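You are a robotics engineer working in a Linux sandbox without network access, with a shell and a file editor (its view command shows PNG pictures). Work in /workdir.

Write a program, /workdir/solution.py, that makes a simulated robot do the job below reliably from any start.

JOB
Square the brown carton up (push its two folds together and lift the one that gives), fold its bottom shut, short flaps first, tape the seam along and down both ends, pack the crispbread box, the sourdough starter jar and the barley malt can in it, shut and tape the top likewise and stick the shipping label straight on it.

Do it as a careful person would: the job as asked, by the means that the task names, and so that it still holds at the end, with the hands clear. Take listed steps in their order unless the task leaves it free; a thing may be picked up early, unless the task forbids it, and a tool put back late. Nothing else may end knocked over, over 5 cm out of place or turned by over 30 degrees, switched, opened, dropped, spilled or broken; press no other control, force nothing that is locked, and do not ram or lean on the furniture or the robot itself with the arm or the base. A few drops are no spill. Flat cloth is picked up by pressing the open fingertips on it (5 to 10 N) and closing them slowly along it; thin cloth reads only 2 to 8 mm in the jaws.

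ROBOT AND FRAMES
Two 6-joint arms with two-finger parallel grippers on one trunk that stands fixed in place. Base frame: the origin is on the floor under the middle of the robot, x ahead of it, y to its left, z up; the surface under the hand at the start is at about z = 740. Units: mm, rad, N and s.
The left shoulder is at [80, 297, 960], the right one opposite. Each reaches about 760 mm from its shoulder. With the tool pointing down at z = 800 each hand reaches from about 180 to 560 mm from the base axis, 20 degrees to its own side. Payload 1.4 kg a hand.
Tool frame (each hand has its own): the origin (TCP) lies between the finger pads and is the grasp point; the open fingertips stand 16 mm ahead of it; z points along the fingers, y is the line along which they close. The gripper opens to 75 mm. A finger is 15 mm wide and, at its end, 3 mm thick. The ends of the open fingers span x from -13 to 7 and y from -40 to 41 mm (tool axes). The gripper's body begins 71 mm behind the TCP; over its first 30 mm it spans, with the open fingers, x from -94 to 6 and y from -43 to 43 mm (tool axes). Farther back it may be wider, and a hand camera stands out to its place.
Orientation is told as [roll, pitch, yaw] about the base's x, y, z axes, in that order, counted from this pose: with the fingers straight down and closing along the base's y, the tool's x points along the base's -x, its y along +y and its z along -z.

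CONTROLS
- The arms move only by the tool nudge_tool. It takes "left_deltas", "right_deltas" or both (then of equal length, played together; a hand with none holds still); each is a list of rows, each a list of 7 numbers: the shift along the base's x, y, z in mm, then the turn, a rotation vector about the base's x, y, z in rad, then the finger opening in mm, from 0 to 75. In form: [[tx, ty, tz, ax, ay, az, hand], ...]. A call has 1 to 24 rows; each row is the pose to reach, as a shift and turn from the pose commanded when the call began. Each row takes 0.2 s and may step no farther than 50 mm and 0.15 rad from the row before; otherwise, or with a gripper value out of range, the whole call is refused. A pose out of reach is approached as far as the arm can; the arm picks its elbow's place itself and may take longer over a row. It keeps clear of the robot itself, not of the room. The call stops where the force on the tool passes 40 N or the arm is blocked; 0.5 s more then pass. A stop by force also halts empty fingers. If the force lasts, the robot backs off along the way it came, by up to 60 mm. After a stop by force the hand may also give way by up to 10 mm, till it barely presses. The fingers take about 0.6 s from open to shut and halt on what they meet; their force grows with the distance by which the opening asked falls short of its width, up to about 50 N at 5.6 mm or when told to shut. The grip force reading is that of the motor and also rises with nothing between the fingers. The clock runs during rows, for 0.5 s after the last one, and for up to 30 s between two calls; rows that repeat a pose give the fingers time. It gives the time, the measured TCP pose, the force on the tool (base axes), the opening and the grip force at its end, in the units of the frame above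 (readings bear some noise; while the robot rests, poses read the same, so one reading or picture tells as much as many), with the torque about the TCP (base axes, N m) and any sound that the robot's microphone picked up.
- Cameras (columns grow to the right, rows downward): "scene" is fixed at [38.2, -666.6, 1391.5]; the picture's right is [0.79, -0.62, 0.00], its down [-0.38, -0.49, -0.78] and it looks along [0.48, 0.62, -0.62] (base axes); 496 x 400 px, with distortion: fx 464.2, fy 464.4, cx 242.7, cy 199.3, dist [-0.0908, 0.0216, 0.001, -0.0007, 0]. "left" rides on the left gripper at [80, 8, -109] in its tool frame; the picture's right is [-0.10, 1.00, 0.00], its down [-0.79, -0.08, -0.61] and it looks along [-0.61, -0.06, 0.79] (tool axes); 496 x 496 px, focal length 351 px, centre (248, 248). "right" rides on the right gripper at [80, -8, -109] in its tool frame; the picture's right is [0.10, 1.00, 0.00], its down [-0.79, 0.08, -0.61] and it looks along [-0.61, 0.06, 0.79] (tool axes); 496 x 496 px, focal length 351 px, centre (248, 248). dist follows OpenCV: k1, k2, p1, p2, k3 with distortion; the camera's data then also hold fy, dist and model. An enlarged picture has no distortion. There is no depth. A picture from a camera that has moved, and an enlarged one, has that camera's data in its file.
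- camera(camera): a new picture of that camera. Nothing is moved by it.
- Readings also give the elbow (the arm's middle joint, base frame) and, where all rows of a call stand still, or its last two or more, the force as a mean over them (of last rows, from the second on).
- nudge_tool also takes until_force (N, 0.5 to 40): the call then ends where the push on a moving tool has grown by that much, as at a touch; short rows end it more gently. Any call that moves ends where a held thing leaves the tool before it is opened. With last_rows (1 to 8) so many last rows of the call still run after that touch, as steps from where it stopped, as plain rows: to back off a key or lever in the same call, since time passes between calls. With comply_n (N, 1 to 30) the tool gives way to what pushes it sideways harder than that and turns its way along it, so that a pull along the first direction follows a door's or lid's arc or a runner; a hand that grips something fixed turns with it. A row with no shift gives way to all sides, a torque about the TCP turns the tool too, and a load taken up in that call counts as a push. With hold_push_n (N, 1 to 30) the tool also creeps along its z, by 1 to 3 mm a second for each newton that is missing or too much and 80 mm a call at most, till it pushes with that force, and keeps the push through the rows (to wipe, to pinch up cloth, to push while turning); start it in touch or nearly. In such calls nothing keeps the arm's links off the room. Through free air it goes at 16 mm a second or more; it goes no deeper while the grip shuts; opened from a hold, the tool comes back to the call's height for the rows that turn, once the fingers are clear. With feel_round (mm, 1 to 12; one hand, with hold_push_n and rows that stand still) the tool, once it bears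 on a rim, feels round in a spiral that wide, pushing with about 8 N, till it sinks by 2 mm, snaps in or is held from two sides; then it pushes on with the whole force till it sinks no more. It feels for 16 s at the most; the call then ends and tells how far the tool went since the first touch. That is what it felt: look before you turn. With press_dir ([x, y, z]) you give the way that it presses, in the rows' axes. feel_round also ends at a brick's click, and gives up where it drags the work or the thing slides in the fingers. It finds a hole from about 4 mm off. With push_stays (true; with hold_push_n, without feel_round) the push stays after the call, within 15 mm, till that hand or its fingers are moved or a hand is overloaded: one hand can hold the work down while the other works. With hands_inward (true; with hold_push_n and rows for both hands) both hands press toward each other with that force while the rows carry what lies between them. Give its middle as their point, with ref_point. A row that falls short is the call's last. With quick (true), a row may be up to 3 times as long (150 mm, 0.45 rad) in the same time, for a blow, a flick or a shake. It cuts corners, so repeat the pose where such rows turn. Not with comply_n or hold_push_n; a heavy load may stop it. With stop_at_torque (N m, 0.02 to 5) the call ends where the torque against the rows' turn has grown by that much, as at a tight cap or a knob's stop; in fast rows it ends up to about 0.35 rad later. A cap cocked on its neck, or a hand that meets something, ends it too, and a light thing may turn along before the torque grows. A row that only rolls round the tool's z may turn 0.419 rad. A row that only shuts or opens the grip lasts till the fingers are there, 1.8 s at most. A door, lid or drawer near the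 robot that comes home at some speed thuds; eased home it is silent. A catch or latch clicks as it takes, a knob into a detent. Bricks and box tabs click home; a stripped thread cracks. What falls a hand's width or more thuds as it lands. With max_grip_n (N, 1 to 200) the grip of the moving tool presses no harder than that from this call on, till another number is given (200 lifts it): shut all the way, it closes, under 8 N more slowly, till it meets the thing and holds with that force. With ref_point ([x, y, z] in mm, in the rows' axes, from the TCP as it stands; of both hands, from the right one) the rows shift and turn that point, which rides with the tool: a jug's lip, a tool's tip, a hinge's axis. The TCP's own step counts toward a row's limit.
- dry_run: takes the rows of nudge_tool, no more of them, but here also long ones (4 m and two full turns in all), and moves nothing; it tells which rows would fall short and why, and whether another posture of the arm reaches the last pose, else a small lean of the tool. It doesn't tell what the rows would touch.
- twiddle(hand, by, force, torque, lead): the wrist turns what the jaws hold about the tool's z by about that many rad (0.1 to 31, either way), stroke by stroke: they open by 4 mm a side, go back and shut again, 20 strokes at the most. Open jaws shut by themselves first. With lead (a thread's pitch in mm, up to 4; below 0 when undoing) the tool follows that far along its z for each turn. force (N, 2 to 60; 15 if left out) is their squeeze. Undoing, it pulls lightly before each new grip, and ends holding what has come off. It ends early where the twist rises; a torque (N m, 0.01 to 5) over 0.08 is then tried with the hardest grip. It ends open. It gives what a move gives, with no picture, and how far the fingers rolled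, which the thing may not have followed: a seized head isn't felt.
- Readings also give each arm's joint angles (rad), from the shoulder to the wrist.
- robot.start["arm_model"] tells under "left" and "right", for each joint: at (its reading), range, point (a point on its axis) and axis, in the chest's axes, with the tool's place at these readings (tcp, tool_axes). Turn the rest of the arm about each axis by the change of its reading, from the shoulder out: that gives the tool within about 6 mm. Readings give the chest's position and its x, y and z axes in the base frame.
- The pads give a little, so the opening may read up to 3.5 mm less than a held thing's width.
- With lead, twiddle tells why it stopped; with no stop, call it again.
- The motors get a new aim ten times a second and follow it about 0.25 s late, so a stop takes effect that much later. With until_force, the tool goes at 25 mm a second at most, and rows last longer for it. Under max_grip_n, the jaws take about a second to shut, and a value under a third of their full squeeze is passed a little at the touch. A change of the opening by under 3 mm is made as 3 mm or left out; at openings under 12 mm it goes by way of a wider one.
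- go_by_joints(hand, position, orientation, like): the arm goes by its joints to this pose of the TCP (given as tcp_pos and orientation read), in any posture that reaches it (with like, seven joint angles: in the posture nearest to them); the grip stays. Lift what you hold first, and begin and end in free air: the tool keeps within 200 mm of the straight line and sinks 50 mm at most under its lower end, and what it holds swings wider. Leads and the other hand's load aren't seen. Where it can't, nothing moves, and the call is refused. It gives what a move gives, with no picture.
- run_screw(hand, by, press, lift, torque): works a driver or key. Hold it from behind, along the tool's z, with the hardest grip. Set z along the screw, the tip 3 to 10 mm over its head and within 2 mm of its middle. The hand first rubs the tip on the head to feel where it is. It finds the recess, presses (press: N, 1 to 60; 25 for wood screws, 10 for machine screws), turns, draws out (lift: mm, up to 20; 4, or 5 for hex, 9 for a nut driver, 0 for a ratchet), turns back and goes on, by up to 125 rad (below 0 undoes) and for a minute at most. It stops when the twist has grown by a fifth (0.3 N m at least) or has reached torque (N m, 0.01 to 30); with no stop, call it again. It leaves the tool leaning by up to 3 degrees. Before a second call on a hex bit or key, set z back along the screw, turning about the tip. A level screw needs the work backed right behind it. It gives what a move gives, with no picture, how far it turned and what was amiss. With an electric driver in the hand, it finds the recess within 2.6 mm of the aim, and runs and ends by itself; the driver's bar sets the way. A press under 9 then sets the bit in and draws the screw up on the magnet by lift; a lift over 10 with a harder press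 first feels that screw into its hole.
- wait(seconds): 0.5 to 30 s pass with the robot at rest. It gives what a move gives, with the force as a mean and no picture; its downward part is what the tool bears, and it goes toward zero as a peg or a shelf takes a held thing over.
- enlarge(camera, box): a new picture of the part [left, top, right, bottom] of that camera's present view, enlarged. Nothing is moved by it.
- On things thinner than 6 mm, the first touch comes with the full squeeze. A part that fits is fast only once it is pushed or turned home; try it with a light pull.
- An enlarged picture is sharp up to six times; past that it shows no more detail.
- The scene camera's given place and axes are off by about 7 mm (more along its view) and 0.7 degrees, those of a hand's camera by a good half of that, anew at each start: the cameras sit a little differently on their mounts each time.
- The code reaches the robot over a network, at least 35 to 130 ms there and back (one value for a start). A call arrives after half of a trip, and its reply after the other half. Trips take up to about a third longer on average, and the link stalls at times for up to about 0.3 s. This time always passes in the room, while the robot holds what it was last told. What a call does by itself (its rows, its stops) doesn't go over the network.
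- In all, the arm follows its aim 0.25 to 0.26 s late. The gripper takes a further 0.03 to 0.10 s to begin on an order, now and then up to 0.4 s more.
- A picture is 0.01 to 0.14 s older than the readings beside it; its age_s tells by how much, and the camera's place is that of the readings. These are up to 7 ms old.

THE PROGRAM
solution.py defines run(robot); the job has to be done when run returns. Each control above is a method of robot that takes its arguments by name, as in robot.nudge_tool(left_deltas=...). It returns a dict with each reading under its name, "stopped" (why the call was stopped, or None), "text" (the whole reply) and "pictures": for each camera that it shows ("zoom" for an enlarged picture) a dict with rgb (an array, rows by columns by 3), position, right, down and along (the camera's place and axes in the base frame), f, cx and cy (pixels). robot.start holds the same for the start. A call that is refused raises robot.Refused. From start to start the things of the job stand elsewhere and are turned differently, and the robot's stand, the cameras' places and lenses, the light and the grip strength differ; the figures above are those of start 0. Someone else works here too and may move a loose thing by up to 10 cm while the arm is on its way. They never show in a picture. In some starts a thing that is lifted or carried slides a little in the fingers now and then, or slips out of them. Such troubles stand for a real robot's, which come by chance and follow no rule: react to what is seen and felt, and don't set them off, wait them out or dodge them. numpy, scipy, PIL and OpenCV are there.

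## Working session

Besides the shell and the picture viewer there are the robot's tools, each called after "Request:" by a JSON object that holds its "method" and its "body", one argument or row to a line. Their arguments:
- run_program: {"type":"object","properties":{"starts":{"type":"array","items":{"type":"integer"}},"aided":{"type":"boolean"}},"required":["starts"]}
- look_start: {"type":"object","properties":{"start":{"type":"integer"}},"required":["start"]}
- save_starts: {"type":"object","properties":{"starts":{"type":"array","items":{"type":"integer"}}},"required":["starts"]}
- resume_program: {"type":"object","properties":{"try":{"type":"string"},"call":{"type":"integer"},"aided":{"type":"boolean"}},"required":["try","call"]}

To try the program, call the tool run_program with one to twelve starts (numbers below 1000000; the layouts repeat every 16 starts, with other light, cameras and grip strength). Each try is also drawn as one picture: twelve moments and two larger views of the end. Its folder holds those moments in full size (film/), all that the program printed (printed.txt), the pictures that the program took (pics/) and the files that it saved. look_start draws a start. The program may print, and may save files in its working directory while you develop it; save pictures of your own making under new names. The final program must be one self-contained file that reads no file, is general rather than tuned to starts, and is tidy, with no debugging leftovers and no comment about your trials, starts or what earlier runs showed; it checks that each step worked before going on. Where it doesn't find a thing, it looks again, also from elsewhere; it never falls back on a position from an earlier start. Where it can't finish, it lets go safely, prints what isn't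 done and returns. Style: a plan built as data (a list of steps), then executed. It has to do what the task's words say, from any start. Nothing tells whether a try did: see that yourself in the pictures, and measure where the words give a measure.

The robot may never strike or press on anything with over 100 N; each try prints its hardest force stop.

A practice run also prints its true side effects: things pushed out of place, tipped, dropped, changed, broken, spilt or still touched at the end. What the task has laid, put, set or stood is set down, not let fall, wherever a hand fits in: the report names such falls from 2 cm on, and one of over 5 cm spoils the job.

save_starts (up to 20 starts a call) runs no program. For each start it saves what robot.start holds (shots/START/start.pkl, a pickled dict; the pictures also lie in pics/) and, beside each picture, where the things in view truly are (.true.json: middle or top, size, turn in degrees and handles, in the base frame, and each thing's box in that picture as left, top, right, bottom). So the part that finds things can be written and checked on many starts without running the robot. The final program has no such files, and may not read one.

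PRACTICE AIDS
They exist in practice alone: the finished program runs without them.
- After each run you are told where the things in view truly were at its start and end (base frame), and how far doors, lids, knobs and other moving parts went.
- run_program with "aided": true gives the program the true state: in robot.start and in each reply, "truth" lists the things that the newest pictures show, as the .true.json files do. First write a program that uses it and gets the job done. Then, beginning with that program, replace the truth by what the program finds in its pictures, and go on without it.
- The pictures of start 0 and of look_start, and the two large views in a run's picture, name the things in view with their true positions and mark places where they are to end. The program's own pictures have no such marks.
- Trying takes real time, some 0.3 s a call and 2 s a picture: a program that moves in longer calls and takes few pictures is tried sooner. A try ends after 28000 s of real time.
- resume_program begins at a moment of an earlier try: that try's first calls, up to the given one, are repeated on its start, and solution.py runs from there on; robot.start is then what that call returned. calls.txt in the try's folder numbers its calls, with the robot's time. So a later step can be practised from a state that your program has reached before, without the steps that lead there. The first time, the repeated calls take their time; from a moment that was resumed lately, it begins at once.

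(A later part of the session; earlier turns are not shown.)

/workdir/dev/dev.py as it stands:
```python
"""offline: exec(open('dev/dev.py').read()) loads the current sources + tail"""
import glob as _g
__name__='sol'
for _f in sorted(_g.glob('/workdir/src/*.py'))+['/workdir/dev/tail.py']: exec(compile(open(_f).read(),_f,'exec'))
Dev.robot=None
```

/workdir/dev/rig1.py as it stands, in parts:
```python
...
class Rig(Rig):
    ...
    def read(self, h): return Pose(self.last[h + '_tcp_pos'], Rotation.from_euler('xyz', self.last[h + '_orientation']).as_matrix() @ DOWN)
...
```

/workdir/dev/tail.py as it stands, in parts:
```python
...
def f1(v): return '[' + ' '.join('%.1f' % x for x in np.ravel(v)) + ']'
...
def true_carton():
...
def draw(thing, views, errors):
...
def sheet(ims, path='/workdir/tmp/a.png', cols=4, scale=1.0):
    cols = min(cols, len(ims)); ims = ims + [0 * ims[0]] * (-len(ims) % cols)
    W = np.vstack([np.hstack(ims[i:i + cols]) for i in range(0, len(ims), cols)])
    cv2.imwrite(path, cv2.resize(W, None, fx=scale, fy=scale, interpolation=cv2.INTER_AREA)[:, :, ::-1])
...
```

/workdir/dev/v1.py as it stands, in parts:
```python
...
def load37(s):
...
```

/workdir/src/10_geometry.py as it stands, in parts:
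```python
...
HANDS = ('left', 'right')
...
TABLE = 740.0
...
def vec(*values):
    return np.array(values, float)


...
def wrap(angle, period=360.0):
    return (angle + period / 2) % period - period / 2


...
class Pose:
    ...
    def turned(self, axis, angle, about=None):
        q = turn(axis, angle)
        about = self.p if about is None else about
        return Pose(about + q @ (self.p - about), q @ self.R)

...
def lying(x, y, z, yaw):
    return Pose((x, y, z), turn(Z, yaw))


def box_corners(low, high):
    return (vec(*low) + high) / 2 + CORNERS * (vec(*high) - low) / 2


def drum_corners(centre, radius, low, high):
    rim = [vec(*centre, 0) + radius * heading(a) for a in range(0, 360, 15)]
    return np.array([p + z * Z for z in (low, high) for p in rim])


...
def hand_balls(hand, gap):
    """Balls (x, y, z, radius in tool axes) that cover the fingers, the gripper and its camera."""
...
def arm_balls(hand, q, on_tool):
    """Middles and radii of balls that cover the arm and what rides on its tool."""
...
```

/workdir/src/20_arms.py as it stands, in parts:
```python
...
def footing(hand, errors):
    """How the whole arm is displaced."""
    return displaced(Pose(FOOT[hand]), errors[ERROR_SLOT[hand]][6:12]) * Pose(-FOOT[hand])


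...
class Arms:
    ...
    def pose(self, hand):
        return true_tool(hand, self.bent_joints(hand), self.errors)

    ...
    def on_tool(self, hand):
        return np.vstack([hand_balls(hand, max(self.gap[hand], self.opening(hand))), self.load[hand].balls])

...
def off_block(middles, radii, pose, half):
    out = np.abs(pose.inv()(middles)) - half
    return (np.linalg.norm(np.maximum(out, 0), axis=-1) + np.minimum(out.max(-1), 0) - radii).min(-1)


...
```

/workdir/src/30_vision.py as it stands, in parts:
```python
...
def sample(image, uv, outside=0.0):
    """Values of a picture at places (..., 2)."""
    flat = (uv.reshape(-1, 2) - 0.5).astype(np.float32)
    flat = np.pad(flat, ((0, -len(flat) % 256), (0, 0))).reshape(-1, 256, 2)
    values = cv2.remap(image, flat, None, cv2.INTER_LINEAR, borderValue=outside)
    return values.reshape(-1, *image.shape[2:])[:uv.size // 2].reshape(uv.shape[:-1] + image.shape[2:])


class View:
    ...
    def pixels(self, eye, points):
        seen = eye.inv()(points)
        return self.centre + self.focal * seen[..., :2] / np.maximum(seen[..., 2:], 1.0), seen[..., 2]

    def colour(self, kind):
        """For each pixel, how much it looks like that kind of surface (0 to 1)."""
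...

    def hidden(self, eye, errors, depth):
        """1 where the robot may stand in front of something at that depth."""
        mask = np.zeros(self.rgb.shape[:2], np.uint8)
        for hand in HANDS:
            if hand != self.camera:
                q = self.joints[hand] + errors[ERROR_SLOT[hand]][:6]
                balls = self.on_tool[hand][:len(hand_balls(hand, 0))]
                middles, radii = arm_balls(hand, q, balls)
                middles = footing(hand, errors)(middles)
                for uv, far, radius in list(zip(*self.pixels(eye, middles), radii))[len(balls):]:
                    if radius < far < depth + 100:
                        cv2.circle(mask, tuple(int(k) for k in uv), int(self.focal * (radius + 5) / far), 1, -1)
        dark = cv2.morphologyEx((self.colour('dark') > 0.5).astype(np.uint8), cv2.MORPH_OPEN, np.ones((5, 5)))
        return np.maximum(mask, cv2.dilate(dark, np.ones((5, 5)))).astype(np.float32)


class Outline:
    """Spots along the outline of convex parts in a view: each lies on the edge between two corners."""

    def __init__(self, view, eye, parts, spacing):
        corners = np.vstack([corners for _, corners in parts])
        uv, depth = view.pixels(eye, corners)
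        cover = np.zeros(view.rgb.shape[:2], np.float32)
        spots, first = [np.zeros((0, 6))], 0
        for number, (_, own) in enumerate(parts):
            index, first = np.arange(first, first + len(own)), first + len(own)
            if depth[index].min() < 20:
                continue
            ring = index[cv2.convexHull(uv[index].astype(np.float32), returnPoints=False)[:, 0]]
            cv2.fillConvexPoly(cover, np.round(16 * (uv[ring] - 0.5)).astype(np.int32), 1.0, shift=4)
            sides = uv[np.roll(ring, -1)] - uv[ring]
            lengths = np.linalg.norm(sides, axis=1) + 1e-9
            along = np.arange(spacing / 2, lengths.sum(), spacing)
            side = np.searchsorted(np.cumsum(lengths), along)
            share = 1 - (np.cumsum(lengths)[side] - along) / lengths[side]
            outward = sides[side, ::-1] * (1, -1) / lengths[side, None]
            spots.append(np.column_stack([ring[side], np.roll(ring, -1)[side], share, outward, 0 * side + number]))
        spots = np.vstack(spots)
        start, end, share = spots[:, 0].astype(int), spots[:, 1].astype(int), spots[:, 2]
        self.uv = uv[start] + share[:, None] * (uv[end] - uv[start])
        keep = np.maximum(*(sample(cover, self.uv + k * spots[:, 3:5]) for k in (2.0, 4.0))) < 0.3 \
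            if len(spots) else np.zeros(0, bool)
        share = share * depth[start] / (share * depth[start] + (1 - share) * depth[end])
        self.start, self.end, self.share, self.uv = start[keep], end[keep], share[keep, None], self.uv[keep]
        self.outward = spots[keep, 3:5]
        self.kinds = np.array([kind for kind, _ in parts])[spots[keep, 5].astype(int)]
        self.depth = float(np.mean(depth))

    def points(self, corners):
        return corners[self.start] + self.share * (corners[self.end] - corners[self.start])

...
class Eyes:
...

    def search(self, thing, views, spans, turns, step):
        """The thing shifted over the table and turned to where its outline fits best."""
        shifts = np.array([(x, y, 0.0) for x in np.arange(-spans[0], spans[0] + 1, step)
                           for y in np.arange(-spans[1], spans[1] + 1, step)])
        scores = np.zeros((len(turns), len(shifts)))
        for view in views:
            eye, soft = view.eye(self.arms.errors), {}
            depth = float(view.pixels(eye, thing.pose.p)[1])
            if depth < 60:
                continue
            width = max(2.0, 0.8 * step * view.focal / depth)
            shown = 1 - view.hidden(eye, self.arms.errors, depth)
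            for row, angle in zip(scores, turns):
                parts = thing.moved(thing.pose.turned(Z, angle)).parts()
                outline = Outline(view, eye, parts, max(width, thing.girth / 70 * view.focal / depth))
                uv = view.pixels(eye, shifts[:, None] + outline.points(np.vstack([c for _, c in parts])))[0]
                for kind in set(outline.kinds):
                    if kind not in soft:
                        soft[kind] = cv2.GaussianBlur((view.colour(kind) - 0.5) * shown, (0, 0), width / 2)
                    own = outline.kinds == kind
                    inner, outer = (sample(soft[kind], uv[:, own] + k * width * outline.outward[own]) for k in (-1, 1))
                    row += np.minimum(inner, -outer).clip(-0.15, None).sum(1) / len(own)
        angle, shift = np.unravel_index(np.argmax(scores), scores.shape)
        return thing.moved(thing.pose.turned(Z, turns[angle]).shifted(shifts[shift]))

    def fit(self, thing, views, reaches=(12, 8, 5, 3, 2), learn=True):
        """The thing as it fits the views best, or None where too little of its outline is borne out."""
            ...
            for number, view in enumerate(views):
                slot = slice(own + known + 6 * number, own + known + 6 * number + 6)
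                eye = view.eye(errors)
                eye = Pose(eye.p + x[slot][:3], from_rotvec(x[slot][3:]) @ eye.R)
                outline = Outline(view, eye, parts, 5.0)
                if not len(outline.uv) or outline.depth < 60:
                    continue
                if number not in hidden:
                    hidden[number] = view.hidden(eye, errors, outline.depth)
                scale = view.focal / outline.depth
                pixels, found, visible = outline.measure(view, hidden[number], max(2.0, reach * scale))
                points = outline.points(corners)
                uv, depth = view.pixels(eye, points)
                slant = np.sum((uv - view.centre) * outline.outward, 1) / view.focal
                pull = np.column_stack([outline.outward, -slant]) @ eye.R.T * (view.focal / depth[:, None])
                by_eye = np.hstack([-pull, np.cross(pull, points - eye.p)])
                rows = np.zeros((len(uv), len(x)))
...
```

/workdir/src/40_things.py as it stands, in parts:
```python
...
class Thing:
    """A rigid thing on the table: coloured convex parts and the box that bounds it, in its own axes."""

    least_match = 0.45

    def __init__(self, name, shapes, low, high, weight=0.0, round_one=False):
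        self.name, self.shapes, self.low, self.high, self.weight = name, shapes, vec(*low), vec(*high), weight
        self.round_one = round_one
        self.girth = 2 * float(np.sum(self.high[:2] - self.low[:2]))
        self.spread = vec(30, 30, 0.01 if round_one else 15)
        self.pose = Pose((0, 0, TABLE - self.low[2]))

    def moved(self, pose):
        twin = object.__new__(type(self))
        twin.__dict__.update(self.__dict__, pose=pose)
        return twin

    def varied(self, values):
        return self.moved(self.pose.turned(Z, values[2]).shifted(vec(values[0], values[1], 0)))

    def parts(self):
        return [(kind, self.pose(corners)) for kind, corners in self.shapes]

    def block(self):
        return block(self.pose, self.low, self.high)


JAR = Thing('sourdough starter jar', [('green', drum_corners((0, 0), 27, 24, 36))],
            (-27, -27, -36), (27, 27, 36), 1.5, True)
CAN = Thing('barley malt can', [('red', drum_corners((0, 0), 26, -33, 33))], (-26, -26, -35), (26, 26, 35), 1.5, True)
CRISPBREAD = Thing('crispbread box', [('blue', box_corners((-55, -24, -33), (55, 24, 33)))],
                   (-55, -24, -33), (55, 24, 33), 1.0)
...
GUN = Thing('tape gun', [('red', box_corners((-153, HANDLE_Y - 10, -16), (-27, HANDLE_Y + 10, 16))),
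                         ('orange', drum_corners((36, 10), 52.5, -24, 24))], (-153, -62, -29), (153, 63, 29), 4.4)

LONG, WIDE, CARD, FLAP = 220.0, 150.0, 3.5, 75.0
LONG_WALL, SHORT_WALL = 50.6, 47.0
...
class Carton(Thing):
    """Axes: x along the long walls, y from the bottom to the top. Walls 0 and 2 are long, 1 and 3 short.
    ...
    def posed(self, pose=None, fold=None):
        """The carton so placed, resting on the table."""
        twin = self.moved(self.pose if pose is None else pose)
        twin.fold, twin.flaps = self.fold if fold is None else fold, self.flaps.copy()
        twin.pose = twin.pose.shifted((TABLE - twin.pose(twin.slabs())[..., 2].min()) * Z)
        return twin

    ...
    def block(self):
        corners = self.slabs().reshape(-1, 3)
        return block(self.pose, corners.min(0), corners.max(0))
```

```bash
cd /workdir; for r in 029 031 035 036; do echo "=== $r"; cat runs/${r}_start4/solution.py | cut -c1-260; done; cat runs/036_start4/log.txt | cut -c1-200 | head -70
```

```text
=== 029
import sys; sys.path.insert(0,'/workdir/dev')
from rig1 import *
def run(robot):
    quiet(); g=resume(robot,'027',62); t0=time.time()
    m=vec(420.3,-5.5,912.5); R=down(0,10,0)
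    def at(d,z): return {h:tip(m+vec(-25,SIDE[h]*(110+(5.5-d)/2),z),R) for h in HANDS}
    def gap(d): return {h:d+5.5 for h in HANDS}
    g.move(**at(50,60),gap=gap(50),max_grip_n=20)
    g.move(**at(50,0),step=8,push={h:-6*Z for h in HANDS}); g.show(); fr(g)
    g.move(**at(50,-32),step=8,push={h:-7*Z for h in HANDS}); g.show(); fr(g)
    for d,z in ((38,-42),(25,-48),(12,-50),(0,-50)):
        g.move(**at(d,z),gap=gap(d),step=4,hold=2,push={h:-4*Z for h in HANDS}); g.show(); fr(g); print(g.last['left_gripper_force'])
    g.zoom('scene',(420,0,900),400)
    g.move(**at(50,-32),gap=gap(50),step=6,push={h:0*Z for h in HANDS}); fr(g)
    g.move(**at(50,40),step=8); fr(g)
    g.call('wait',seconds=10); g.save(); g.zoom('scene',(420,0,900),400); fr(g)
    print(time.time()-t0)
=== 031
import sys; sys.path.insert(0,'/workdir/dev')
from rig1 import *
def run(robot):
    quiet(); g=resume(robot,'030',84); t0=time.time()
    def path(L): return {h:[x[h] for x in L] for h in HANDS}
    F=frame(g); m=F.p if F else vec(420,-5,866); a=-F.R[:,0] if F else heading(60); n=np.cross(Z,a)
    R={'left':down(0,18,-30),'right':down(0,10,30)}
    def fold(phi,r=60,out=6):
        t=math.radians(phi); return {h:tip(vec(m[0],m[1],916+r*math.cos(t)+out*math.sin(t))+SIDE[h]*n*(75-r*math.sin(t)+out*math.cos(t)),R[h]) for h in HANDS}
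    def push(phi,f):
        t=math.radians(phi); return {h:-f*(SIDE[h]*n*math.cos(t)+Z*math.sin(t)) for h in HANDS}
    g.move(**fold(0,r=66,out=15),step=8)
    for phi,f,r in ((3,4,66),(15,6,64),(30,7,62),(45,8,60),(60,9,54),(75,11,48),(90,13,45)):
        g.move(**fold(phi,r),push=push(phi,f),step=6); g.show(); fr(g)
    g.zoom('scene',(420,0,900),400)
    g.move(**path([fold(70,48),fold(50,54),fold(30),fold(15,out=10)]),push=push(0,0),step=8); fr(g)
    g.zoom('scene',(420,0,900),400)
    print(time.time()-t0)
=== 035
import sys; sys.path.insert(0,'/workdir/dev')
from rig1 import *
def run(robot):
    quiet(); g=resume(robot,'034',116); t0=time.time()
    m=vec(420,-25.4,919.5); a=heading(126); n=np.cross(Z,a)
    G=Pose((455,-339,849.5),turn(Z,math.radians(84))).inv()*g.pose('right'); print(G.p,G.R); g.carry['right']=(4.4,G.inv()(vec(20,0,0))); L=G.inv()(ROLLER)
    RL=tool_axes(-a*0.5-Z*0.866,a)
    def at(d,z,th=-70,k=0): return gun_at(m+a*d+Z*z+n*k,a,th)*G
    g.move(left=[g.cmd['left'].shifted(a*20+Z*90),tip(m+a*45+Z*75,RL)],gap={'left':66})
    g.move(left=tip(m+a*45+Z*42,RL),step=10); g.show('',['left'])
    for z,f,gap in ((25,8,62),(8,14,54),(0,18,50)):
        g.move(left=tip(m+a*45+Z*z,RL),step=6,push={'left':-f*Z},gap={'left':gap}); g.show('',['left']); g.box()
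    dist=np.zeros(6)
    def sh(tag=''):
        S=g.pose('right')*G.inv(); r=S(ROLLER)-m; e=np.degrees(rotvec(g.pose('right').R@g.cmd['right'].R.T))
        print(tag,'roller',vec(r@a,r@n,r[2]).round(1),'eR',vec(e@a,e@n,e[2]).round(1),'dist',vec(dist[:3]@a,dist[:3]@n,*dist[2:3],dist[3:]@a,dist[3:]@n,dist[5])); g.box()
    def go(d,z,f,th=-70,step=6,gain=0.6):
        A=at(d,z,th); w=at_point(A,L,f+dist[:3]); w[3:]+=dist[3:]; g.move(right=A,push={'right':w},step=step)
        s=spring(g,'right',L)
        if np.any(f): s[:3]-=unit(f)*(unit(f)@s[:3])
        dist[:]+=gain*s; sh()
    A0,A1=g.cmd['right']*Pose(L),at(-185,-30)*Pose(L); g.move(right=[A0.toward(A1,k/12)*Pose(-L) for k in range(1,13)]); sh(); tr(g,'tape')
    go(-145,-55,0*a,step=10); go(-125.5,-55,3*a); go(-125.5,-30,3*a); go(-125.5,0,3*a); dist[:]=0; go(-123,12,1*a,gain=0); go(-108,12,-1*Z,gain=0); g.zoom('scene',m,400)
    go(-90,12,-5*Z,-75); go(-50,12,-5*Z,-85); g.zoom('scene',m,400); g.pic('right')
    g.move(left=tip(m+a*45+Z*25,RL),push={'left':0*Z},step=8); g.box()
    g.move(left=Pose((420,330,960),down(0,20,0)))
    g.mem.update(m=m,a=a,G=(G.p,G.R),dist=dist); g.zoom('scene',m,400)
    print(time.time()-t0)
=== 036
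import sys; sys.path.insert(0,'/workdir/dev')
from rig1 import *
def run(robot):
    quiet(); g=resume(robot,'035',137); t0=time.time()
    m=g.mem['m']; a=g.mem['a']; n=np.cross(Z,a); G=Pose(*g.mem['G']); L=G.inv()(ROLLER)
    def at(d,z,th=-70,k=0): return gun_at(m+a*d+Z*z+n*k,a,th)*G
    def sh(tag=''):
        S=g.pose('right')*G.inv(); r=S(ROLLER)-m; e=np.degrees(rotvec(g.pose('right').R@g.cmd['right'].R.T))
        print(tag,'roller',vec(r@a,r@n,r[2]).round(1),'eR',vec(e@a,e@n,e[2]).round(1),g.force('right')); g.box()
    def go(d,z,f,th=-70,step=6):
        A=at(d,z,th); g.move(right=A,push={'right':at_point(A,L,f)},step=step); sh()
    g.move(left=Pose((400,400,900),down(0,20,0)))
    go(20,12,-5*Z+2*a,-100,8); go(80,12,-5*Z+2*a,-118,8); go(110,12,-4*Z+2*a,-128); go(122,8,-2*Z+1*a,-135);go(126,-5,-2*Z-1*a,-140); g.zoom('scene',m,400)
    go(125,-30,-2*Z-2*a,-142); go(125,-55,-2*Z-2*a,-142); g.zoom('scene',m,400)
    go(165,-55,0*a,-142); go(170,40,0*a,-125,15)
    g.move(right=[at(100,90,-110),at(-100,90,-80),at(-220,30,-60,60)]); g.zoom('scene',m,350)
    g.move(left=tip(m+a*150+Z*40,tool_axes(-a*0.85-Z*0.5,a))); g.pic('left')
    print(time.time()-t0)
  >> heard: snap, rip, rip
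 roller [43.4 -3.1 13.6] eR [-0.7 -2.9  2.4] [-1.8 -4.8 -1.8]
[139]  C[356, -68, 866] y-54 t90 | bbf=90 btf=0? bw=93 fbf=90 ftf=0? lbf=98 ltf=-0? lw=87 rbf=98 rtf=-0? rw=87
  >> heard: rip, rip
 roller [114.9  -6.   -6.5] eR [ 0.6 -4.2  2.7] [-0.1 -2.5 -5. ]
[140]  C[355, -67, 866] y-54 t90 | bbf=90 btf=0? bw=93 fbf=90 ftf=0? lbf=98 ltf=-0 lw=87 rbf=98 rtf=-0? rw=87?
 roller [147.6  -2.6 -14.2] eR [ 1.2 -5.3  3.7] [-0.5 -7.3 -7. ]
[141]  C[355, -67, 866] y-54 t90 | bbf=90 btf=0? bw=93 fbf=90 ftf=0? lbf=98 ltf=-0 lw=87 rbf=98 rtf=-0? rw=87?
 roller [140.8  -4.5  -5.9] eR [-0.  -3.4  1.6] [ 0.2 -7.3 -7.1]
[142]  C[355, -67, 866] y-54 t90 | bbf=90 btf=0? bw=93 fbf=90 ftf=0? lbf=98 ltf=-0 lw=87 rbf=98 rtf=-0? rw=87?
 roller [121.6   2.4 -11.3] eR [ 0.8 -0.3 -0.4] [ 0.9 -3.8 -3.2]
[143]  C[355, -67, 866] y-54 t90 | bbf=90 btf=0? bw=93 fbf=90 ftf=0? lbf=98 ltf=-0 lw=87 rbf=98 rtf=-0? rw=87?
 roller [115.    4.3 -31.1] eR [ 0.9  0.5 -1.3] [-0.2  0.3 -1.8]
[145]  C[358, -72, 866] y-54 t90 | bbf=90 btf=0? bw=93 fbf=90 ftf=0? lbf=98 ltf=-0 lw=87 rbf=98 rtf=-0? rw=87?
 roller [113.4   5.4 -56.3] eR [ 0.9  0.9 -1.4] [-0.6 -0.3 -1.6]
[146]  C[359, -73, 866] y-54 t90 | bbf=90 btf=0? bw=93 fbf=90 ftf=0 lbf=98 ltf=-0 lw=87 rbf=98? rtf=-0? rw=87?
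  >> right hand out of reach, approached as far as the arm can: row 7 (row 7: the arm would meet the other arm; short by 9.0 mm and 0.017 rad)
 roller [147.    6.9 -50.3] eR [ 0.   0.4 -1.7] [  1.8 -12.   -5.2]
[148]  C[359, -73, 866] y-54 t90 | bbf=90 btf=0? bw=93 fbf=90 ftf=0 lbf=98 ltf=-0 lw=87 rbf=98? rtf=-0? rw=87?
 roller [163.2   1.9  31.3] eR [ 0.8  0.7 -0.3] [-0.2  0.2 -7.2]
[149]  C[359, -73, 866] y-54 t90 | bbf=90 btf=0? bw=93 fbf=90 ftf=0? lbf=98 ltf=-0 lw=87 rbf=98 rtf=-0? rw=87?
  >> heard: snap
78.47691798210144
```

```bash
cd /workdir; cat > tmp/t.py <<'E'
exec(open('dev/v1.py').read())
ims=[]
for s in (4,10,12,6):
    arms,eyes,V,T=load37(s)
    ims+=draw([],[V[0],V[-1]],arms.errors) if 0 else [cv2.resize((v.rgb-4).clip(0,255).astype(np.uint8),(496,496)) for v in (V[0],V[-1])]
    for k in T:
        if 'label' in k or 'feeder' in k or (s==4 and ('jar' in k or 'can' in k or 'crisp' in k or 'tape' in k)): print(s,{a:b for a,b in T[k].items() if a not in('box',)})
sheet(ims,cols=4,scale=.9)
E
rm -f tmp/a.png; python3 tmp/t.py
```

```text
4 {'name': 'crispbread box', 'centre': [374.0, 374.0, 773.0], 'size': [110.0, 48.0, 66.0], 'yaw': -178.0, 'tilt': 0, 'foot_top_z': [740.0, 806.0]}
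4 {'name': 'sourdough starter jar', 'centre': [333.0, -216.0, 776.0], 'size': [54.0, 54.0, 72.0], 'yaw': -179.0, 'tilt': 0, 'foot_top_z': [740.0, 812.0]}
4 {'name': 'barley malt can', 'centre': [304.0, -420.0, 775.0], 'size': [52.0, 52.0, 70.0], 'yaw': 76.0, 'tilt': 0, 'foot_top_z': [740.0, 810.0]}
4 {'name': 'shipping label', 'centre': [520.0, 345.0, 815.0], 'size': [76.0, 114.0, 0.0], 'yaw': -90.0, 'tilt': 0, 'foot_top_z': [814.0, 816.0]}
4 {'name': 'label feeder', 'centre': [546.0, 345.0, 777.0], 'size': [120.0, 118.0, 75.0], 'yaw': -90.0, 'tilt': 0, 'foot_top_z': [740.0, 815.0]}
4 {'name': 'red tape gun', 'centre': [589.0, -336.0, 769.0], 'size': [307.0, 125.0, 58.0], 'yaw': 10.0, 'tilt': 0, 'foot_top_z': [740.0, 798.0], 'handles': [[500.0, -369.0, 769.0]]}
10 {'name': 'shipping label', 'centre': [620.0, 385.0, 815.0], 'size': [76.0, 114.0, 0.0], 'yaw': -89.0, 'tilt': 0, 'foot_top_z': [814.0, 816.0]}
10 {'name': 'label feeder', 'centre': [646.0, 385.0, 777.0], 'size': [120.0, 118.0, 75.0], 'yaw': -89.0, 'tilt': 0, 'foot_top_z': [740.0, 815.0]}
12 {'name': 'shipping label', 'centre': [580.0, 315.0, 815.0], 'size': [76.0, 114.0, 0.0], 'yaw': -95.0, 'tilt': 0, 'foot_top_z': [814.0, 816.0]}
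12 {'name': 'label feeder', 'centre': [606.0, 313.0, 777.0], 'size': [120.0, 118.0, 75.0], 'yaw': -95.0, 'tilt': 0, 'foot_top_z': [740.0, 815.0]}
6 {'name': 'shipping label', 'centre': [527.0, 293.0, 815.0], 'size': [76.0, 114.0, 0.0], 'yaw': -90.0, 'tilt': 0, 'foot_top_z': [814.0, 816.0]}
6 {'name': 'label feeder', 'centre': [553.0, 293.0, 777.0], 'size': [120.0, 118.0, 75.0], 'yaw': -90.0, 'tilt': 0, 'foot_top_z': [740.0, 815.0]}
```

View /workdir/tmp/a.png

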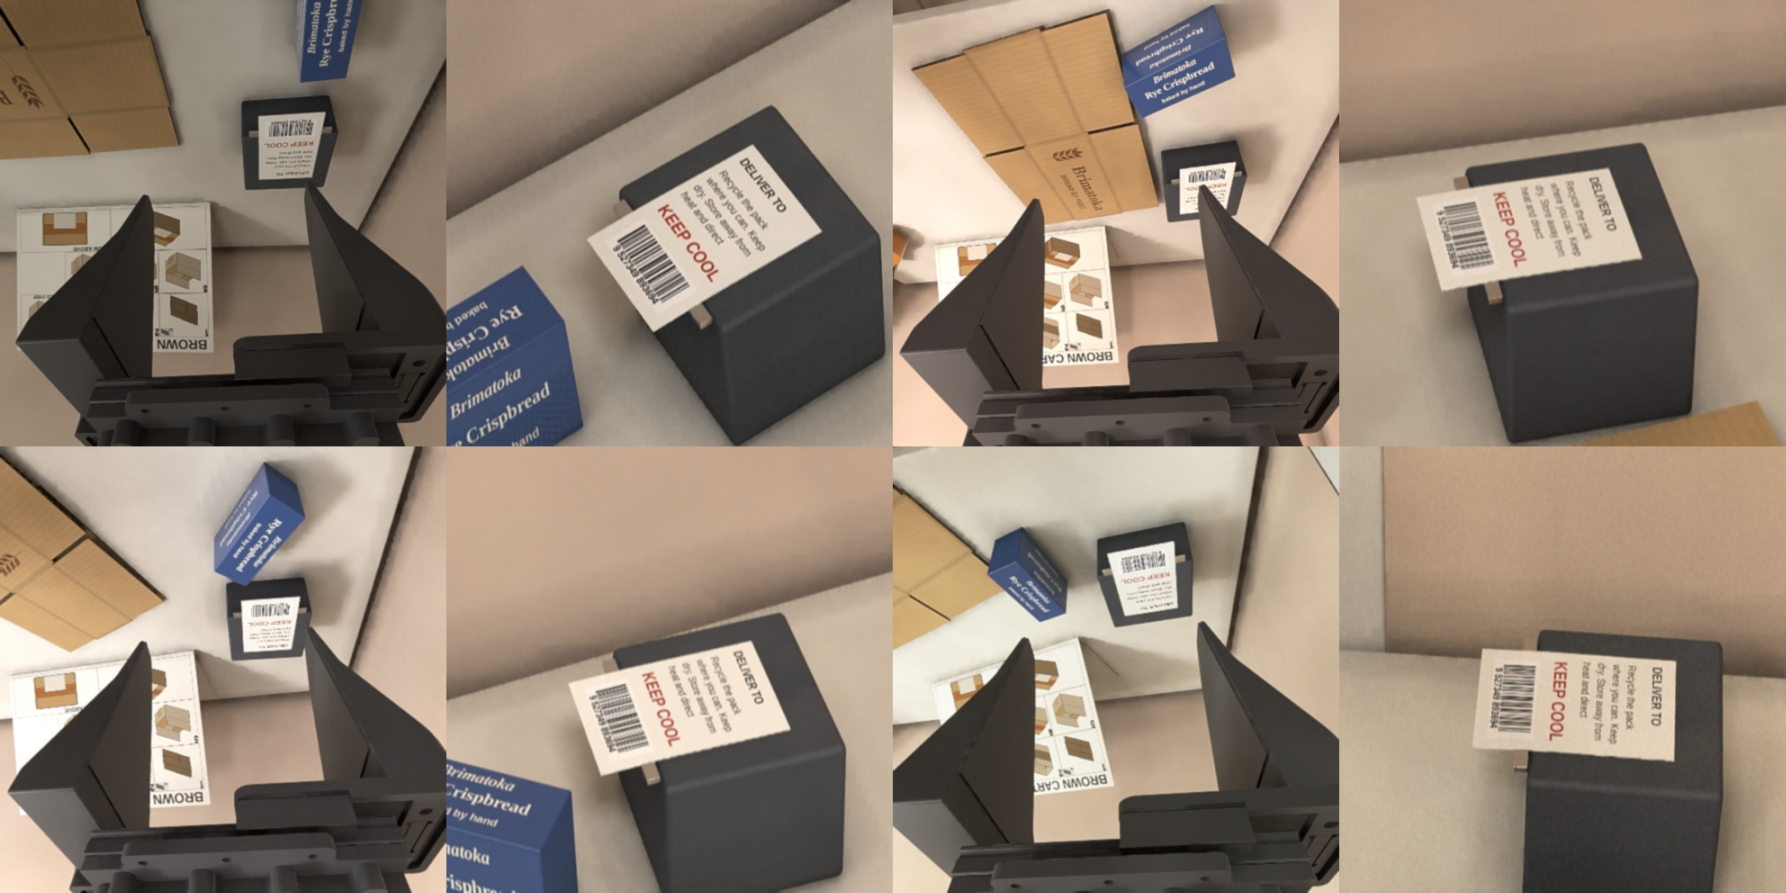

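```bash
cd /workdir; cat dev/lay.py | head -40; rm -f tmp/a.png; cp tmp/lay.png tmp/a.png
```

```text
import json,glob,numpy as np,cv2,math
def layout(s):
    T={}
    for f in glob.glob(f'/workdir/shots/{s}/pics/*.true.json'):
        for t in json.load(open(f))['things']: T[t['name'].replace('brown carton ','')]=t
    return T
def carton(T):
    for k in ('back wall','left wall','right wall'):
        if k in T:
            a=np.array(T[k]['axis'][:2]); a=a/np.linalg.norm(a); ey=-a; ex=np.array([ey[1],-ey[0]])
            c=np.array(T[k]['centre'][:2])-ex*{'back wall':75,'left wall':-110,'right wall':110}[k]
            return c,math.degrees(math.atan2(ex[1],ex[0]))
    for k in ('inside','brown carton'):
        if k in T:
            a=math.radians(T[k]['yaw']); ex=np.array([math.cos(a),math.sin(a)]); ey=np.array([-ex[1],ex[0]])
            return np.array(T[k].get('top',T[k].get('centre'))[:2])+75*ex+45*ey*(k=='inside'),T[k]['yaw']
    return np.zeros(2),0
if __name__=='__main__':
    W=np.full((4*280,4*380,3),255,np.uint8)
    for s in range(16):
        T=layout(s); im=W[s//4*280:s//4*280+280,s%4*380:s%4*380+380]
        P=lambda p:(int(190-p[1]*0.3),int(290-p[0]*0.3))
        def rect(c,sz,yaw,col):
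            a=math.radians(yaw); e=np.array([[math.cos(a),math.sin(a)],[-math.sin(a),math.cos(a)]])
            cv2.polylines(im,[np.array([P(np.array(c[:2])+i*e[0]*sz[0]/2+j*e[1]*sz[1]/2) for i,j in((1,1),(1,-1),(-1,-1),(-1,1))])],True,col,1,cv2.LINE_AA)
        for x in range(200,901,100): cv2.line(im,P((x,600)),P((x,-600)),(225,225,225))
        for y in range(-600,601,100): cv2.line(im,P((100,y)),P((900,y)),(225,225,225) if y else (170,170,170))
        c,yaw=carton(T); rect(c,(370,251),yaw,(30,110,170)); a=math.radians(yaw); cv2.circle(im,P(c+185*np.array([math.cos(a),math.sin(a)])),3,(30,110,170),-1)
        for k,col in (('crispbread box',(200,50,0)),('label feeder',(0,0,0)),('shipping label',(130,130,130)),('red tape gun',(0,0,255))):
            if k in T: rect(T[k]['centre'],T[k]['size'],T[k]['yaw'],col)
        for k,col in (('sourdough starter jar',(0,150,0)),('barley malt can',(0,0,160))):
            if k in T: cv2.circle(im,P(T[k]['centre']),8,col,-1)
        cv2.putText(im,f'{s} c={c.round()} yaw {yaw:.0f}',(5,14),0,0.45,(0,0,0)); cv2.rectangle(im,(0,0),(379,279),(0,0,0))
        0 and print(s,[k for k in T if 'flap' not in k and 'wall' not in k and k not in ('crispbread box','label feeder','shipping label','red tape gun','sourdough starter jar','barley malt can','inside','brown carton')])
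    cv2.imwrite('/workdir/tmp/a.png',W)
```

View /workdir/tmp/a.png

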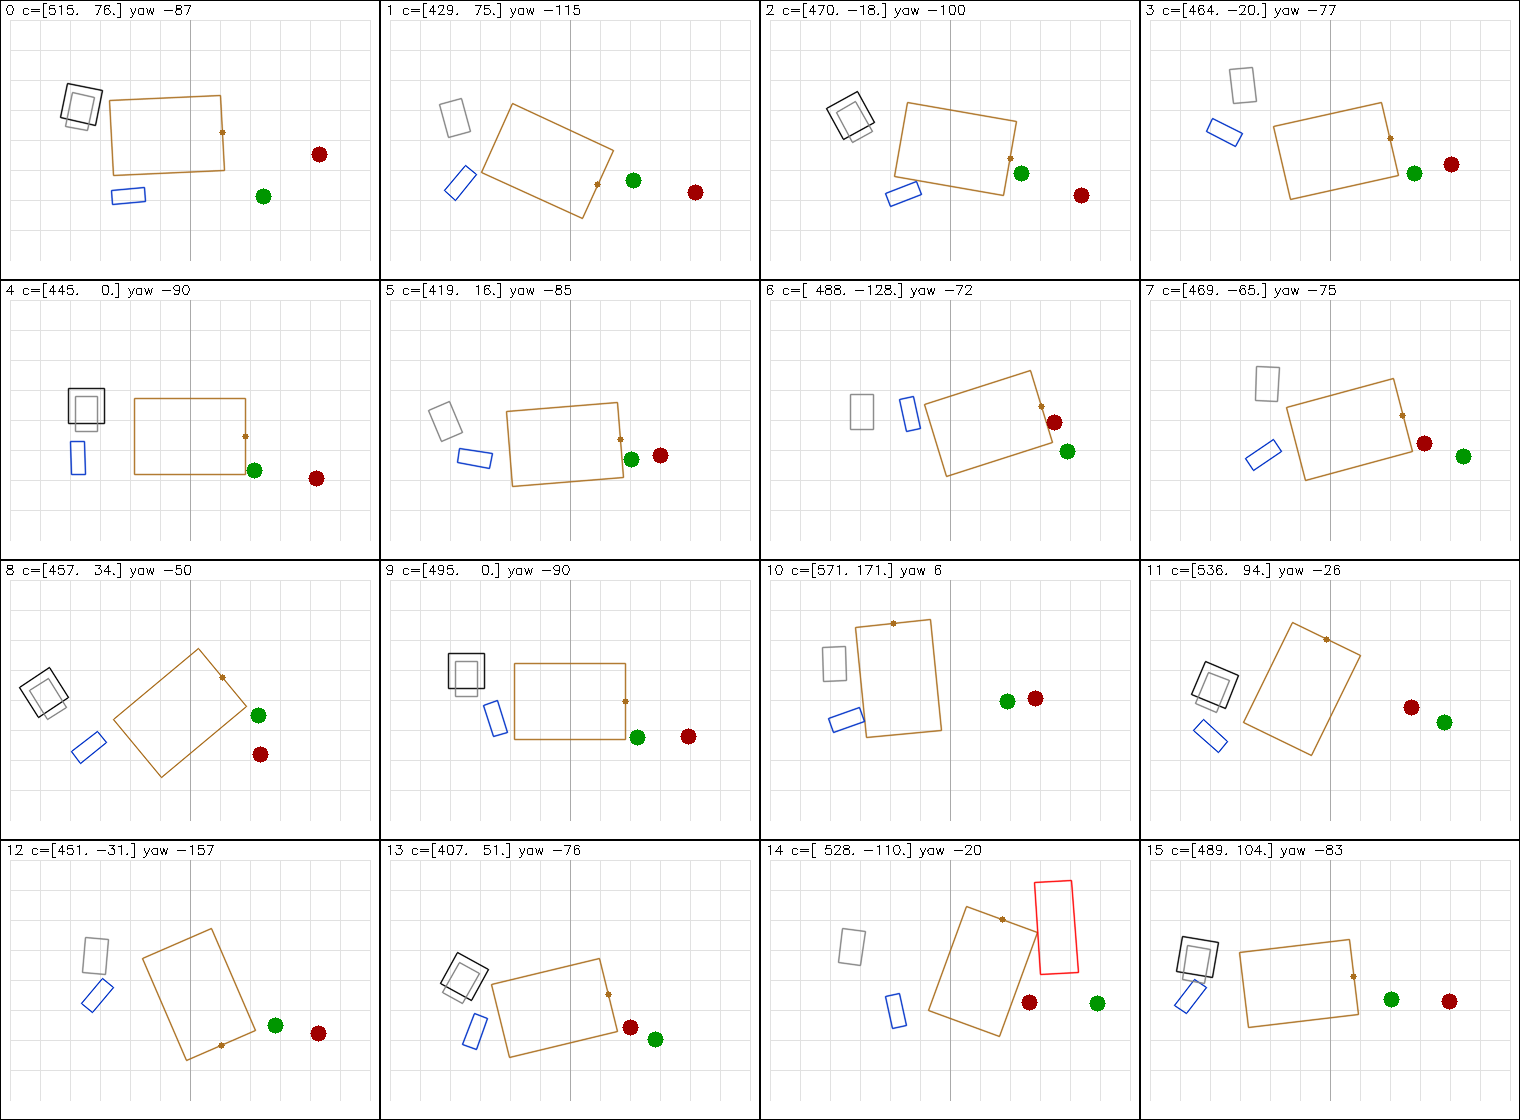

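```bash
cd /workdir; python3 - <<'E'
s=open('src/30_vision.py').read()
s=s.replace('''    def hidden(self, eye, errors, depth):
        """1 where the robot may stand in front of something at that depth."""
''','''    def hidden(self, eye, errors, depth, dark_thing=False):
        """1 where the robot, or anything as dark, may stand in front of something at that depth."""
''')
s=s.replace('''                balls = self.on_tool[hand][:len(hand_balls(hand, 0))]
                middles, radii = arm_balls(hand, q, balls)
                middles = footing(hand, errors)(middles)
                for uv, far, radius in list(zip(*self.pixels(eye, middles), radii))[len(balls):]:
''','''                balls = self.on_tool[hand][:len(hand_balls(hand, 0))]
                middles, radii = arm_balls(hand, q, balls)
                middles = footing(hand, errors)(middles)
                for uv, far, radius in list(zip(*self.pixels(eye, middles), radii))[0 if dark_thing else len(balls):]:
''')
s=s.replace('''        return np.maximum(mask, cv2.dilate(dark, np.ones((5, 5)))).astype(np.float32)
''','''        if dark_thing:
            patches = cv2.connectedComponents(dark)[1]
            dark = dark * np.isin(patches, patches[-1] if self.camera in HANDS else [])
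        return np.maximum(mask, cv2.dilate(dark, np.ones((5, 5)))).astype(np.float32)
''')
s=s.replace('''    """Spots along the outline of convex parts in a view: each lies on the edge between two corners."""
''','''    """Spots along the outline of convex parts in a view: each lies on the edge between two corners.

    A 'blank' part only hides the outline of others; a 'pale' one is drawn on top of them.
    """
''')
s=s.replace('''        keep = np.maximum(*(sample(cover, self.uv + k * spots[:, 3:5]) for k in (2.0, 4.0))) < 0.3 \\
            if len(spots) else np.zeros(0, bool)
''','''        kinds = np.array([kind for kind, _ in parts])[spots[:, 5].astype(int)]
        covered = np.maximum(*(sample(cover, self.uv + k * spots[:, 3:5]) for k in (2.0, 4.0)))
        keep = ((covered < 0.3) | (kinds == 'pale')) & (kinds != 'blank')
''')
s=s.replace('''        self.outward = spots[keep, 3:5]
        self.kinds = np.array([kind for kind, _ in parts])[spots[keep, 5].astype(int)]
        self.depth = float(np.mean(depth))
''','''        self.outward, self.kinds, self.depth = spots[keep, 3:5], kinds[keep], float(np.mean(depth))
''')
s=s.replace("flat = np.pad(flat, ((0, -len(flat) % 256), (0, 0)))","flat = np.pad(flat, ((0, 256 - len(flat) % 256), (0, 0)))")
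s=s.replace('''    def search(self, thing, views, spans, turns, step):
        """The thing shifted over the table and turned to where its outline fits best."""
        shifts = np.array([(x, y, 0.0) for x in np.arange(-spans[0], spans[0] + 1, step)
                           for y in np.arange(-spans[1], spans[1] + 1, step)])
''','''    def search(self, thing, views, spans, turns, step, taken=()):
        """The thing shifted over the table and turned to where its outline fits best, outside the taken blocks."""
        shifts = np.array([(x, y, 0.0) for x in np.arange(-spans[0], spans[0] + 1, step)
                           for y in np.arange(-spans[1], spans[1] + 1, step)])
        for other in taken:
            shifts = shifts[off_block((thing.pose.p + shifts)[:, None], 0, *other) > 0]
''')
s=s.replace("shown = 1 - view.hidden(eye, self.arms.errors, depth)","shown = 1 - view.hidden(eye, self.arms.errors, depth, thing.dark)")
s=s.replace("hidden[number] = view.hidden(eye, errors, outline.depth)","hidden[number] = view.hidden(eye, errors, outline.depth, thing.dark)")
s+='''
    def shade(self, views, points, kind):
        """How much each point looks like that kind of surface, as a mean over the views that show it."""
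        total, count = np.zeros(points.shape[:-1]), np.zeros(points.shape[:-1])
        for view in views:
            eye = view.eye(self.arms.errors)
            uv, depth = view.pixels(eye, points)
            shown = (depth > 60) & (sample(view.hidden(eye, self.arms.errors, depth.mean()), uv, 1.0) < 0.5)
            total, count = total + shown * sample(view.colour(kind), uv), count + shown
        return np.where(count > 0, total / np.maximum(count, 1), math.nan)
'''
open('src/30_vision.py','w').write(s)
s=open('src/40_things.py').read()
s=s.replace("    least_match = 0.45\n","    least_match, dark = 0.45, False\n")
s=s.replace("        self.round_one = round_one\n","        self.round_one, self.dark = round_one, shapes[0][0] == 'dark'\n")
s=s.replace("CAN = Thing('barley malt can', [('red', drum_corners((0, 0), 26, -33, 33))], (-26, -26, -35), (26, 26, 35), 1.5, True)",
"CAN = Thing('barley malt can', [('red', drum_corners((0, 0), 26, -33, 33)), ('blank', drum_corners((0, 0), 28, 33, 41))],\n            (-26, -26, -35), (26, 26, 35), 1.5, True)")
s=s.replace("LONG, WIDE, CARD, FLAP","""# The feeder's x points from the label's free end to its far end; the label's middle is its origin.
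FEEDER = Thing('label feeder', [('dark', box_corners((-22, -59, -75), (84, 59, -1))),
                                ('pale', box_corners((-26, -38, -0.1), (57, 38, 0))),
                                ('blank', box_corners((-60, -42, -3), (-22, 42, 1)))], (-57, -60, -75), (85, 60, 1))

LONG, WIDE, CARD, FLAP""")
open('src/40_things.py','w').write(s)
E
cat > tmp/t.py <<'E'
exec(open('dev/v1.py').read())
ims=[]
for s in (4,10,12,6):
    arms,eyes,V,T=load37(s); P=true_carton()[0]
    c=Carton().posed(lying(*P.p,P.yaw)); c=eyes.fit(c,V[:15],(35,25,18,12,8,5,3,2,2)); taken=[c.block()]
    for th,key in ((GUN,'red tape gun'),(FEEDER,'shipping label'),(CRISPBREAD,0),(JAR,0),(CAN,0)):
        t=time.time(); a=th.moved(lying(520,0,th.pose.p[2],0))
        a=eyes.search(a,V[:7],(260,560),[0] if th.round_one else np.arange(-180,180 if th is not CRISPBREAD else 0,10),10,taken); t=time.time()-t
        b=eyes.fit(a,V[:15]); tr=T.get(key or th.name)
        if b is None: print(s,th.name,'NONE',f1(a.pose.p),tr and tr['centre']); continue
        taken.append(b.block())
        print(s,th.name,f1(b.pose.p-tr['centre']) if tr else f1(b.pose.p),'%.1f'%wrap(b.pose.yaw-(tr['yaw'] if tr else 0),90),'%.2f'%b.match,f1(b.doubt),'%.1fs'%t)
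        if th is FEEDER: ims+=draw(b,[V[0],V[-1]],arms.errors)
    xs=np.arange(120,480,5.); pts=np.array([[(x,y,TABLE) for y in range(-400,400,20)] for x in xs]); pr=np.nanmean(eyes.shade(V[:15],pts,'pale')+eyes.shade(V[:15],pts,'card'),1)
    print((pr*10).round().astype(int))
    for k in (0,180):
        q=c.pose.turned(Z,k); sl=np.array([[q(vec(-35+dx,sg*y,4.5)) for sg in (1,-1) for y in range(60,120,5)] for dx in range(-8,9,2)])
        print(k,(np.nanmean(eyes.shade(V[:15],sl,'light'),1)*100).round(),(np.nanmean(eyes.shade(V[4:5],sl,'light'),1)*100).round())
sheet(ims,cols=4,scale=.9)
E
rm -f tmp/a.png; python3 tmp/t.py 2>&1 | grep -v Warn
```

```text
4 tape gun [-0.1 -1.6 0.0] -1.1 0.77 [2.4 1.9 0.4] 17.4s
4 label feeder [-0.2 -1.7 0.0] 0.2 0.76 [2.4 1.9 0.5] 31.9s
4 crispbread box [0.9 -1.5 0.0] 0.1 0.74 [2.4 1.7 0.6] 7.4s
4 sourdough starter jar [-3.0 -0.8 0.0] -1.0 0.65 [2.0 1.7 0.0] 0.2s
4 barley malt can NONE [260.0 -560.0 775.0] [304.0, -420.0, 775.0]
[10 10 11 11 10 10  9  9  9  9  9  9  9  9  9  9  8  8  8  7  7  7  7  7  7  7  7  9 10 10 10 10 10 10 10 10 10 10  9  9  8  9  9  9  9  9  9  9  9  9  9  9  9  9  9  9
  9  9  9  9  9  9  9 10 10 10 10 10  9  9  9  9]
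0 [65. 64. 59. 47. 29. 29. 46. 65. 67.] [67. 65. 57. 44. 37. 42. 55. 65. 69.]
180 [69. 69. 69. 69. 69. 69. 69. 69. 69.] [69. 68. 68. 68. 69. 68. 69. 69. 69.]
10 tape gun [1.3 0.3 0.0] -1.3 0.66 [2.3 2.3 0.4] 21.3s
10 label feeder [-0.2 1.2 0.0] -0.5 0.72 [2.7 2.2 0.7] 36.8s
10 crispbread box [0.9 1.0 0.0] -1.6 0.62 [2.4 1.7 0.8] 9.1s
10 sourdough starter jar [-0.6 0.2 0.0] -35.0 0.85 [1.7 1.6 0.0] 0.2s
10 barley malt can [0.5 -0.3 0.0] 33.0 0.66 [2.0 1.7 0.0] 0.2s
[ 7  7  7  7  8  9  8  8  8  8  8  8  9  9  9  8  8  8  8  8  8  8  7  7  7  7  7  7  7  7  7  7  7  7  7  8  7  7  8  8  8  8  8  8  8  9  9 10 10 10 10 10 10 10 10 10
  9  9  9  9  9  9  9  9  9  9  9  9  9  9  9  9]
0 [66. 67. 66. 48. 29. 29. 50. 66. 67.] [62. 61. 55. 46. 40. 43. 53. 60. 62.]
180 [66. 66. 66. 66. 66. 66. 66. 66. 66.] [61. 61. 61. 61. 61. 61. 61. 61. 61.]
12 tape gun [3.9 -0.3 0.0] -0.9 0.70 [2.3 1.9 0.4] 19.0s
12 label feeder NONE [580.0 310.0 815.0] [580.0, 315.0, 815.0]
12 crispbread box [1.3 0.2 0.0] 1.0 0.64 [2.3 1.7 0.7] 7.8s
12 sourdough starter jar [-2.1 -0.4 0.0] -44.0 0.61 [2.1 1.7 0.0] 0.2s
12 barley malt can NONE [260.0 -560.0 775.0] [321.0, -429.0, 775.0]
[ 7  7  7  8  8  8  8  8  8  7  6  7  7  7  7  7  7  6  6  6  6  6  6  6  6  6  6  7  8  9  9  9  9  9  9  9  9  9  9  9  9  9  9  9  9  9  9 10  9  9  9  9  9  9  9  9
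  9  9  9  9  9  9  9  9  9  8  8  8  8  8  8  8]
0 [68. 62. 47. 33. 37. 54. 68. 69. 68.] [70. 63. 53. 46. 49. 59. 68. 73. 73.]
180 [72. 72. 72. 71. 71. 71. 71. 71. 71.] [72. 72. 72. 72. 72. 72. 72. 72. 72.]
6 tape gun [605.2 -493.7 769.0] 15.2 0.64 [2.7 2.0 0.5] 19.6s
6 label feeder NONE [530.0 290.0 815.0] [527.0, 293.0, 815.0]
6 crispbread box [0.4 1.2 0.0] -0.4 0.73 [1.7 1.6 0.4] 8.2s
6 sourdough starter jar [-2.5 0.7 0.0] -10.0 0.57 [2.3 1.7 0.0] 0.2s
6 barley malt can [-0.8 -1.7 0.0] 0.0 0.55 [2.3 1.8 0.0] 0.2s
[ 6  7  7  7  8  7  7  7  7  7  8  8  8  9  9  9  8  9  9  9  9  9  9  9  9  9  8  8  8  8  9  9  9  9  9  9  9  9  9  9  9  8  8  8  9  9  9  9  9  9  9  9  9  9  9  9
  9  9 10 10 10 10 10 10 10 10 10 10 10  9  8  8]
0 [86. 86. 72. 48. 38. 57. 77. 85. 87.] [75. 66. 52. 43. 49. 63. 73. 77. 76.]
180 [89. 89. 89. 89. 89. 89. 89. 89. 89.] [75. 75. 75. 75. 75. 75. 75. 75. 75.]
```

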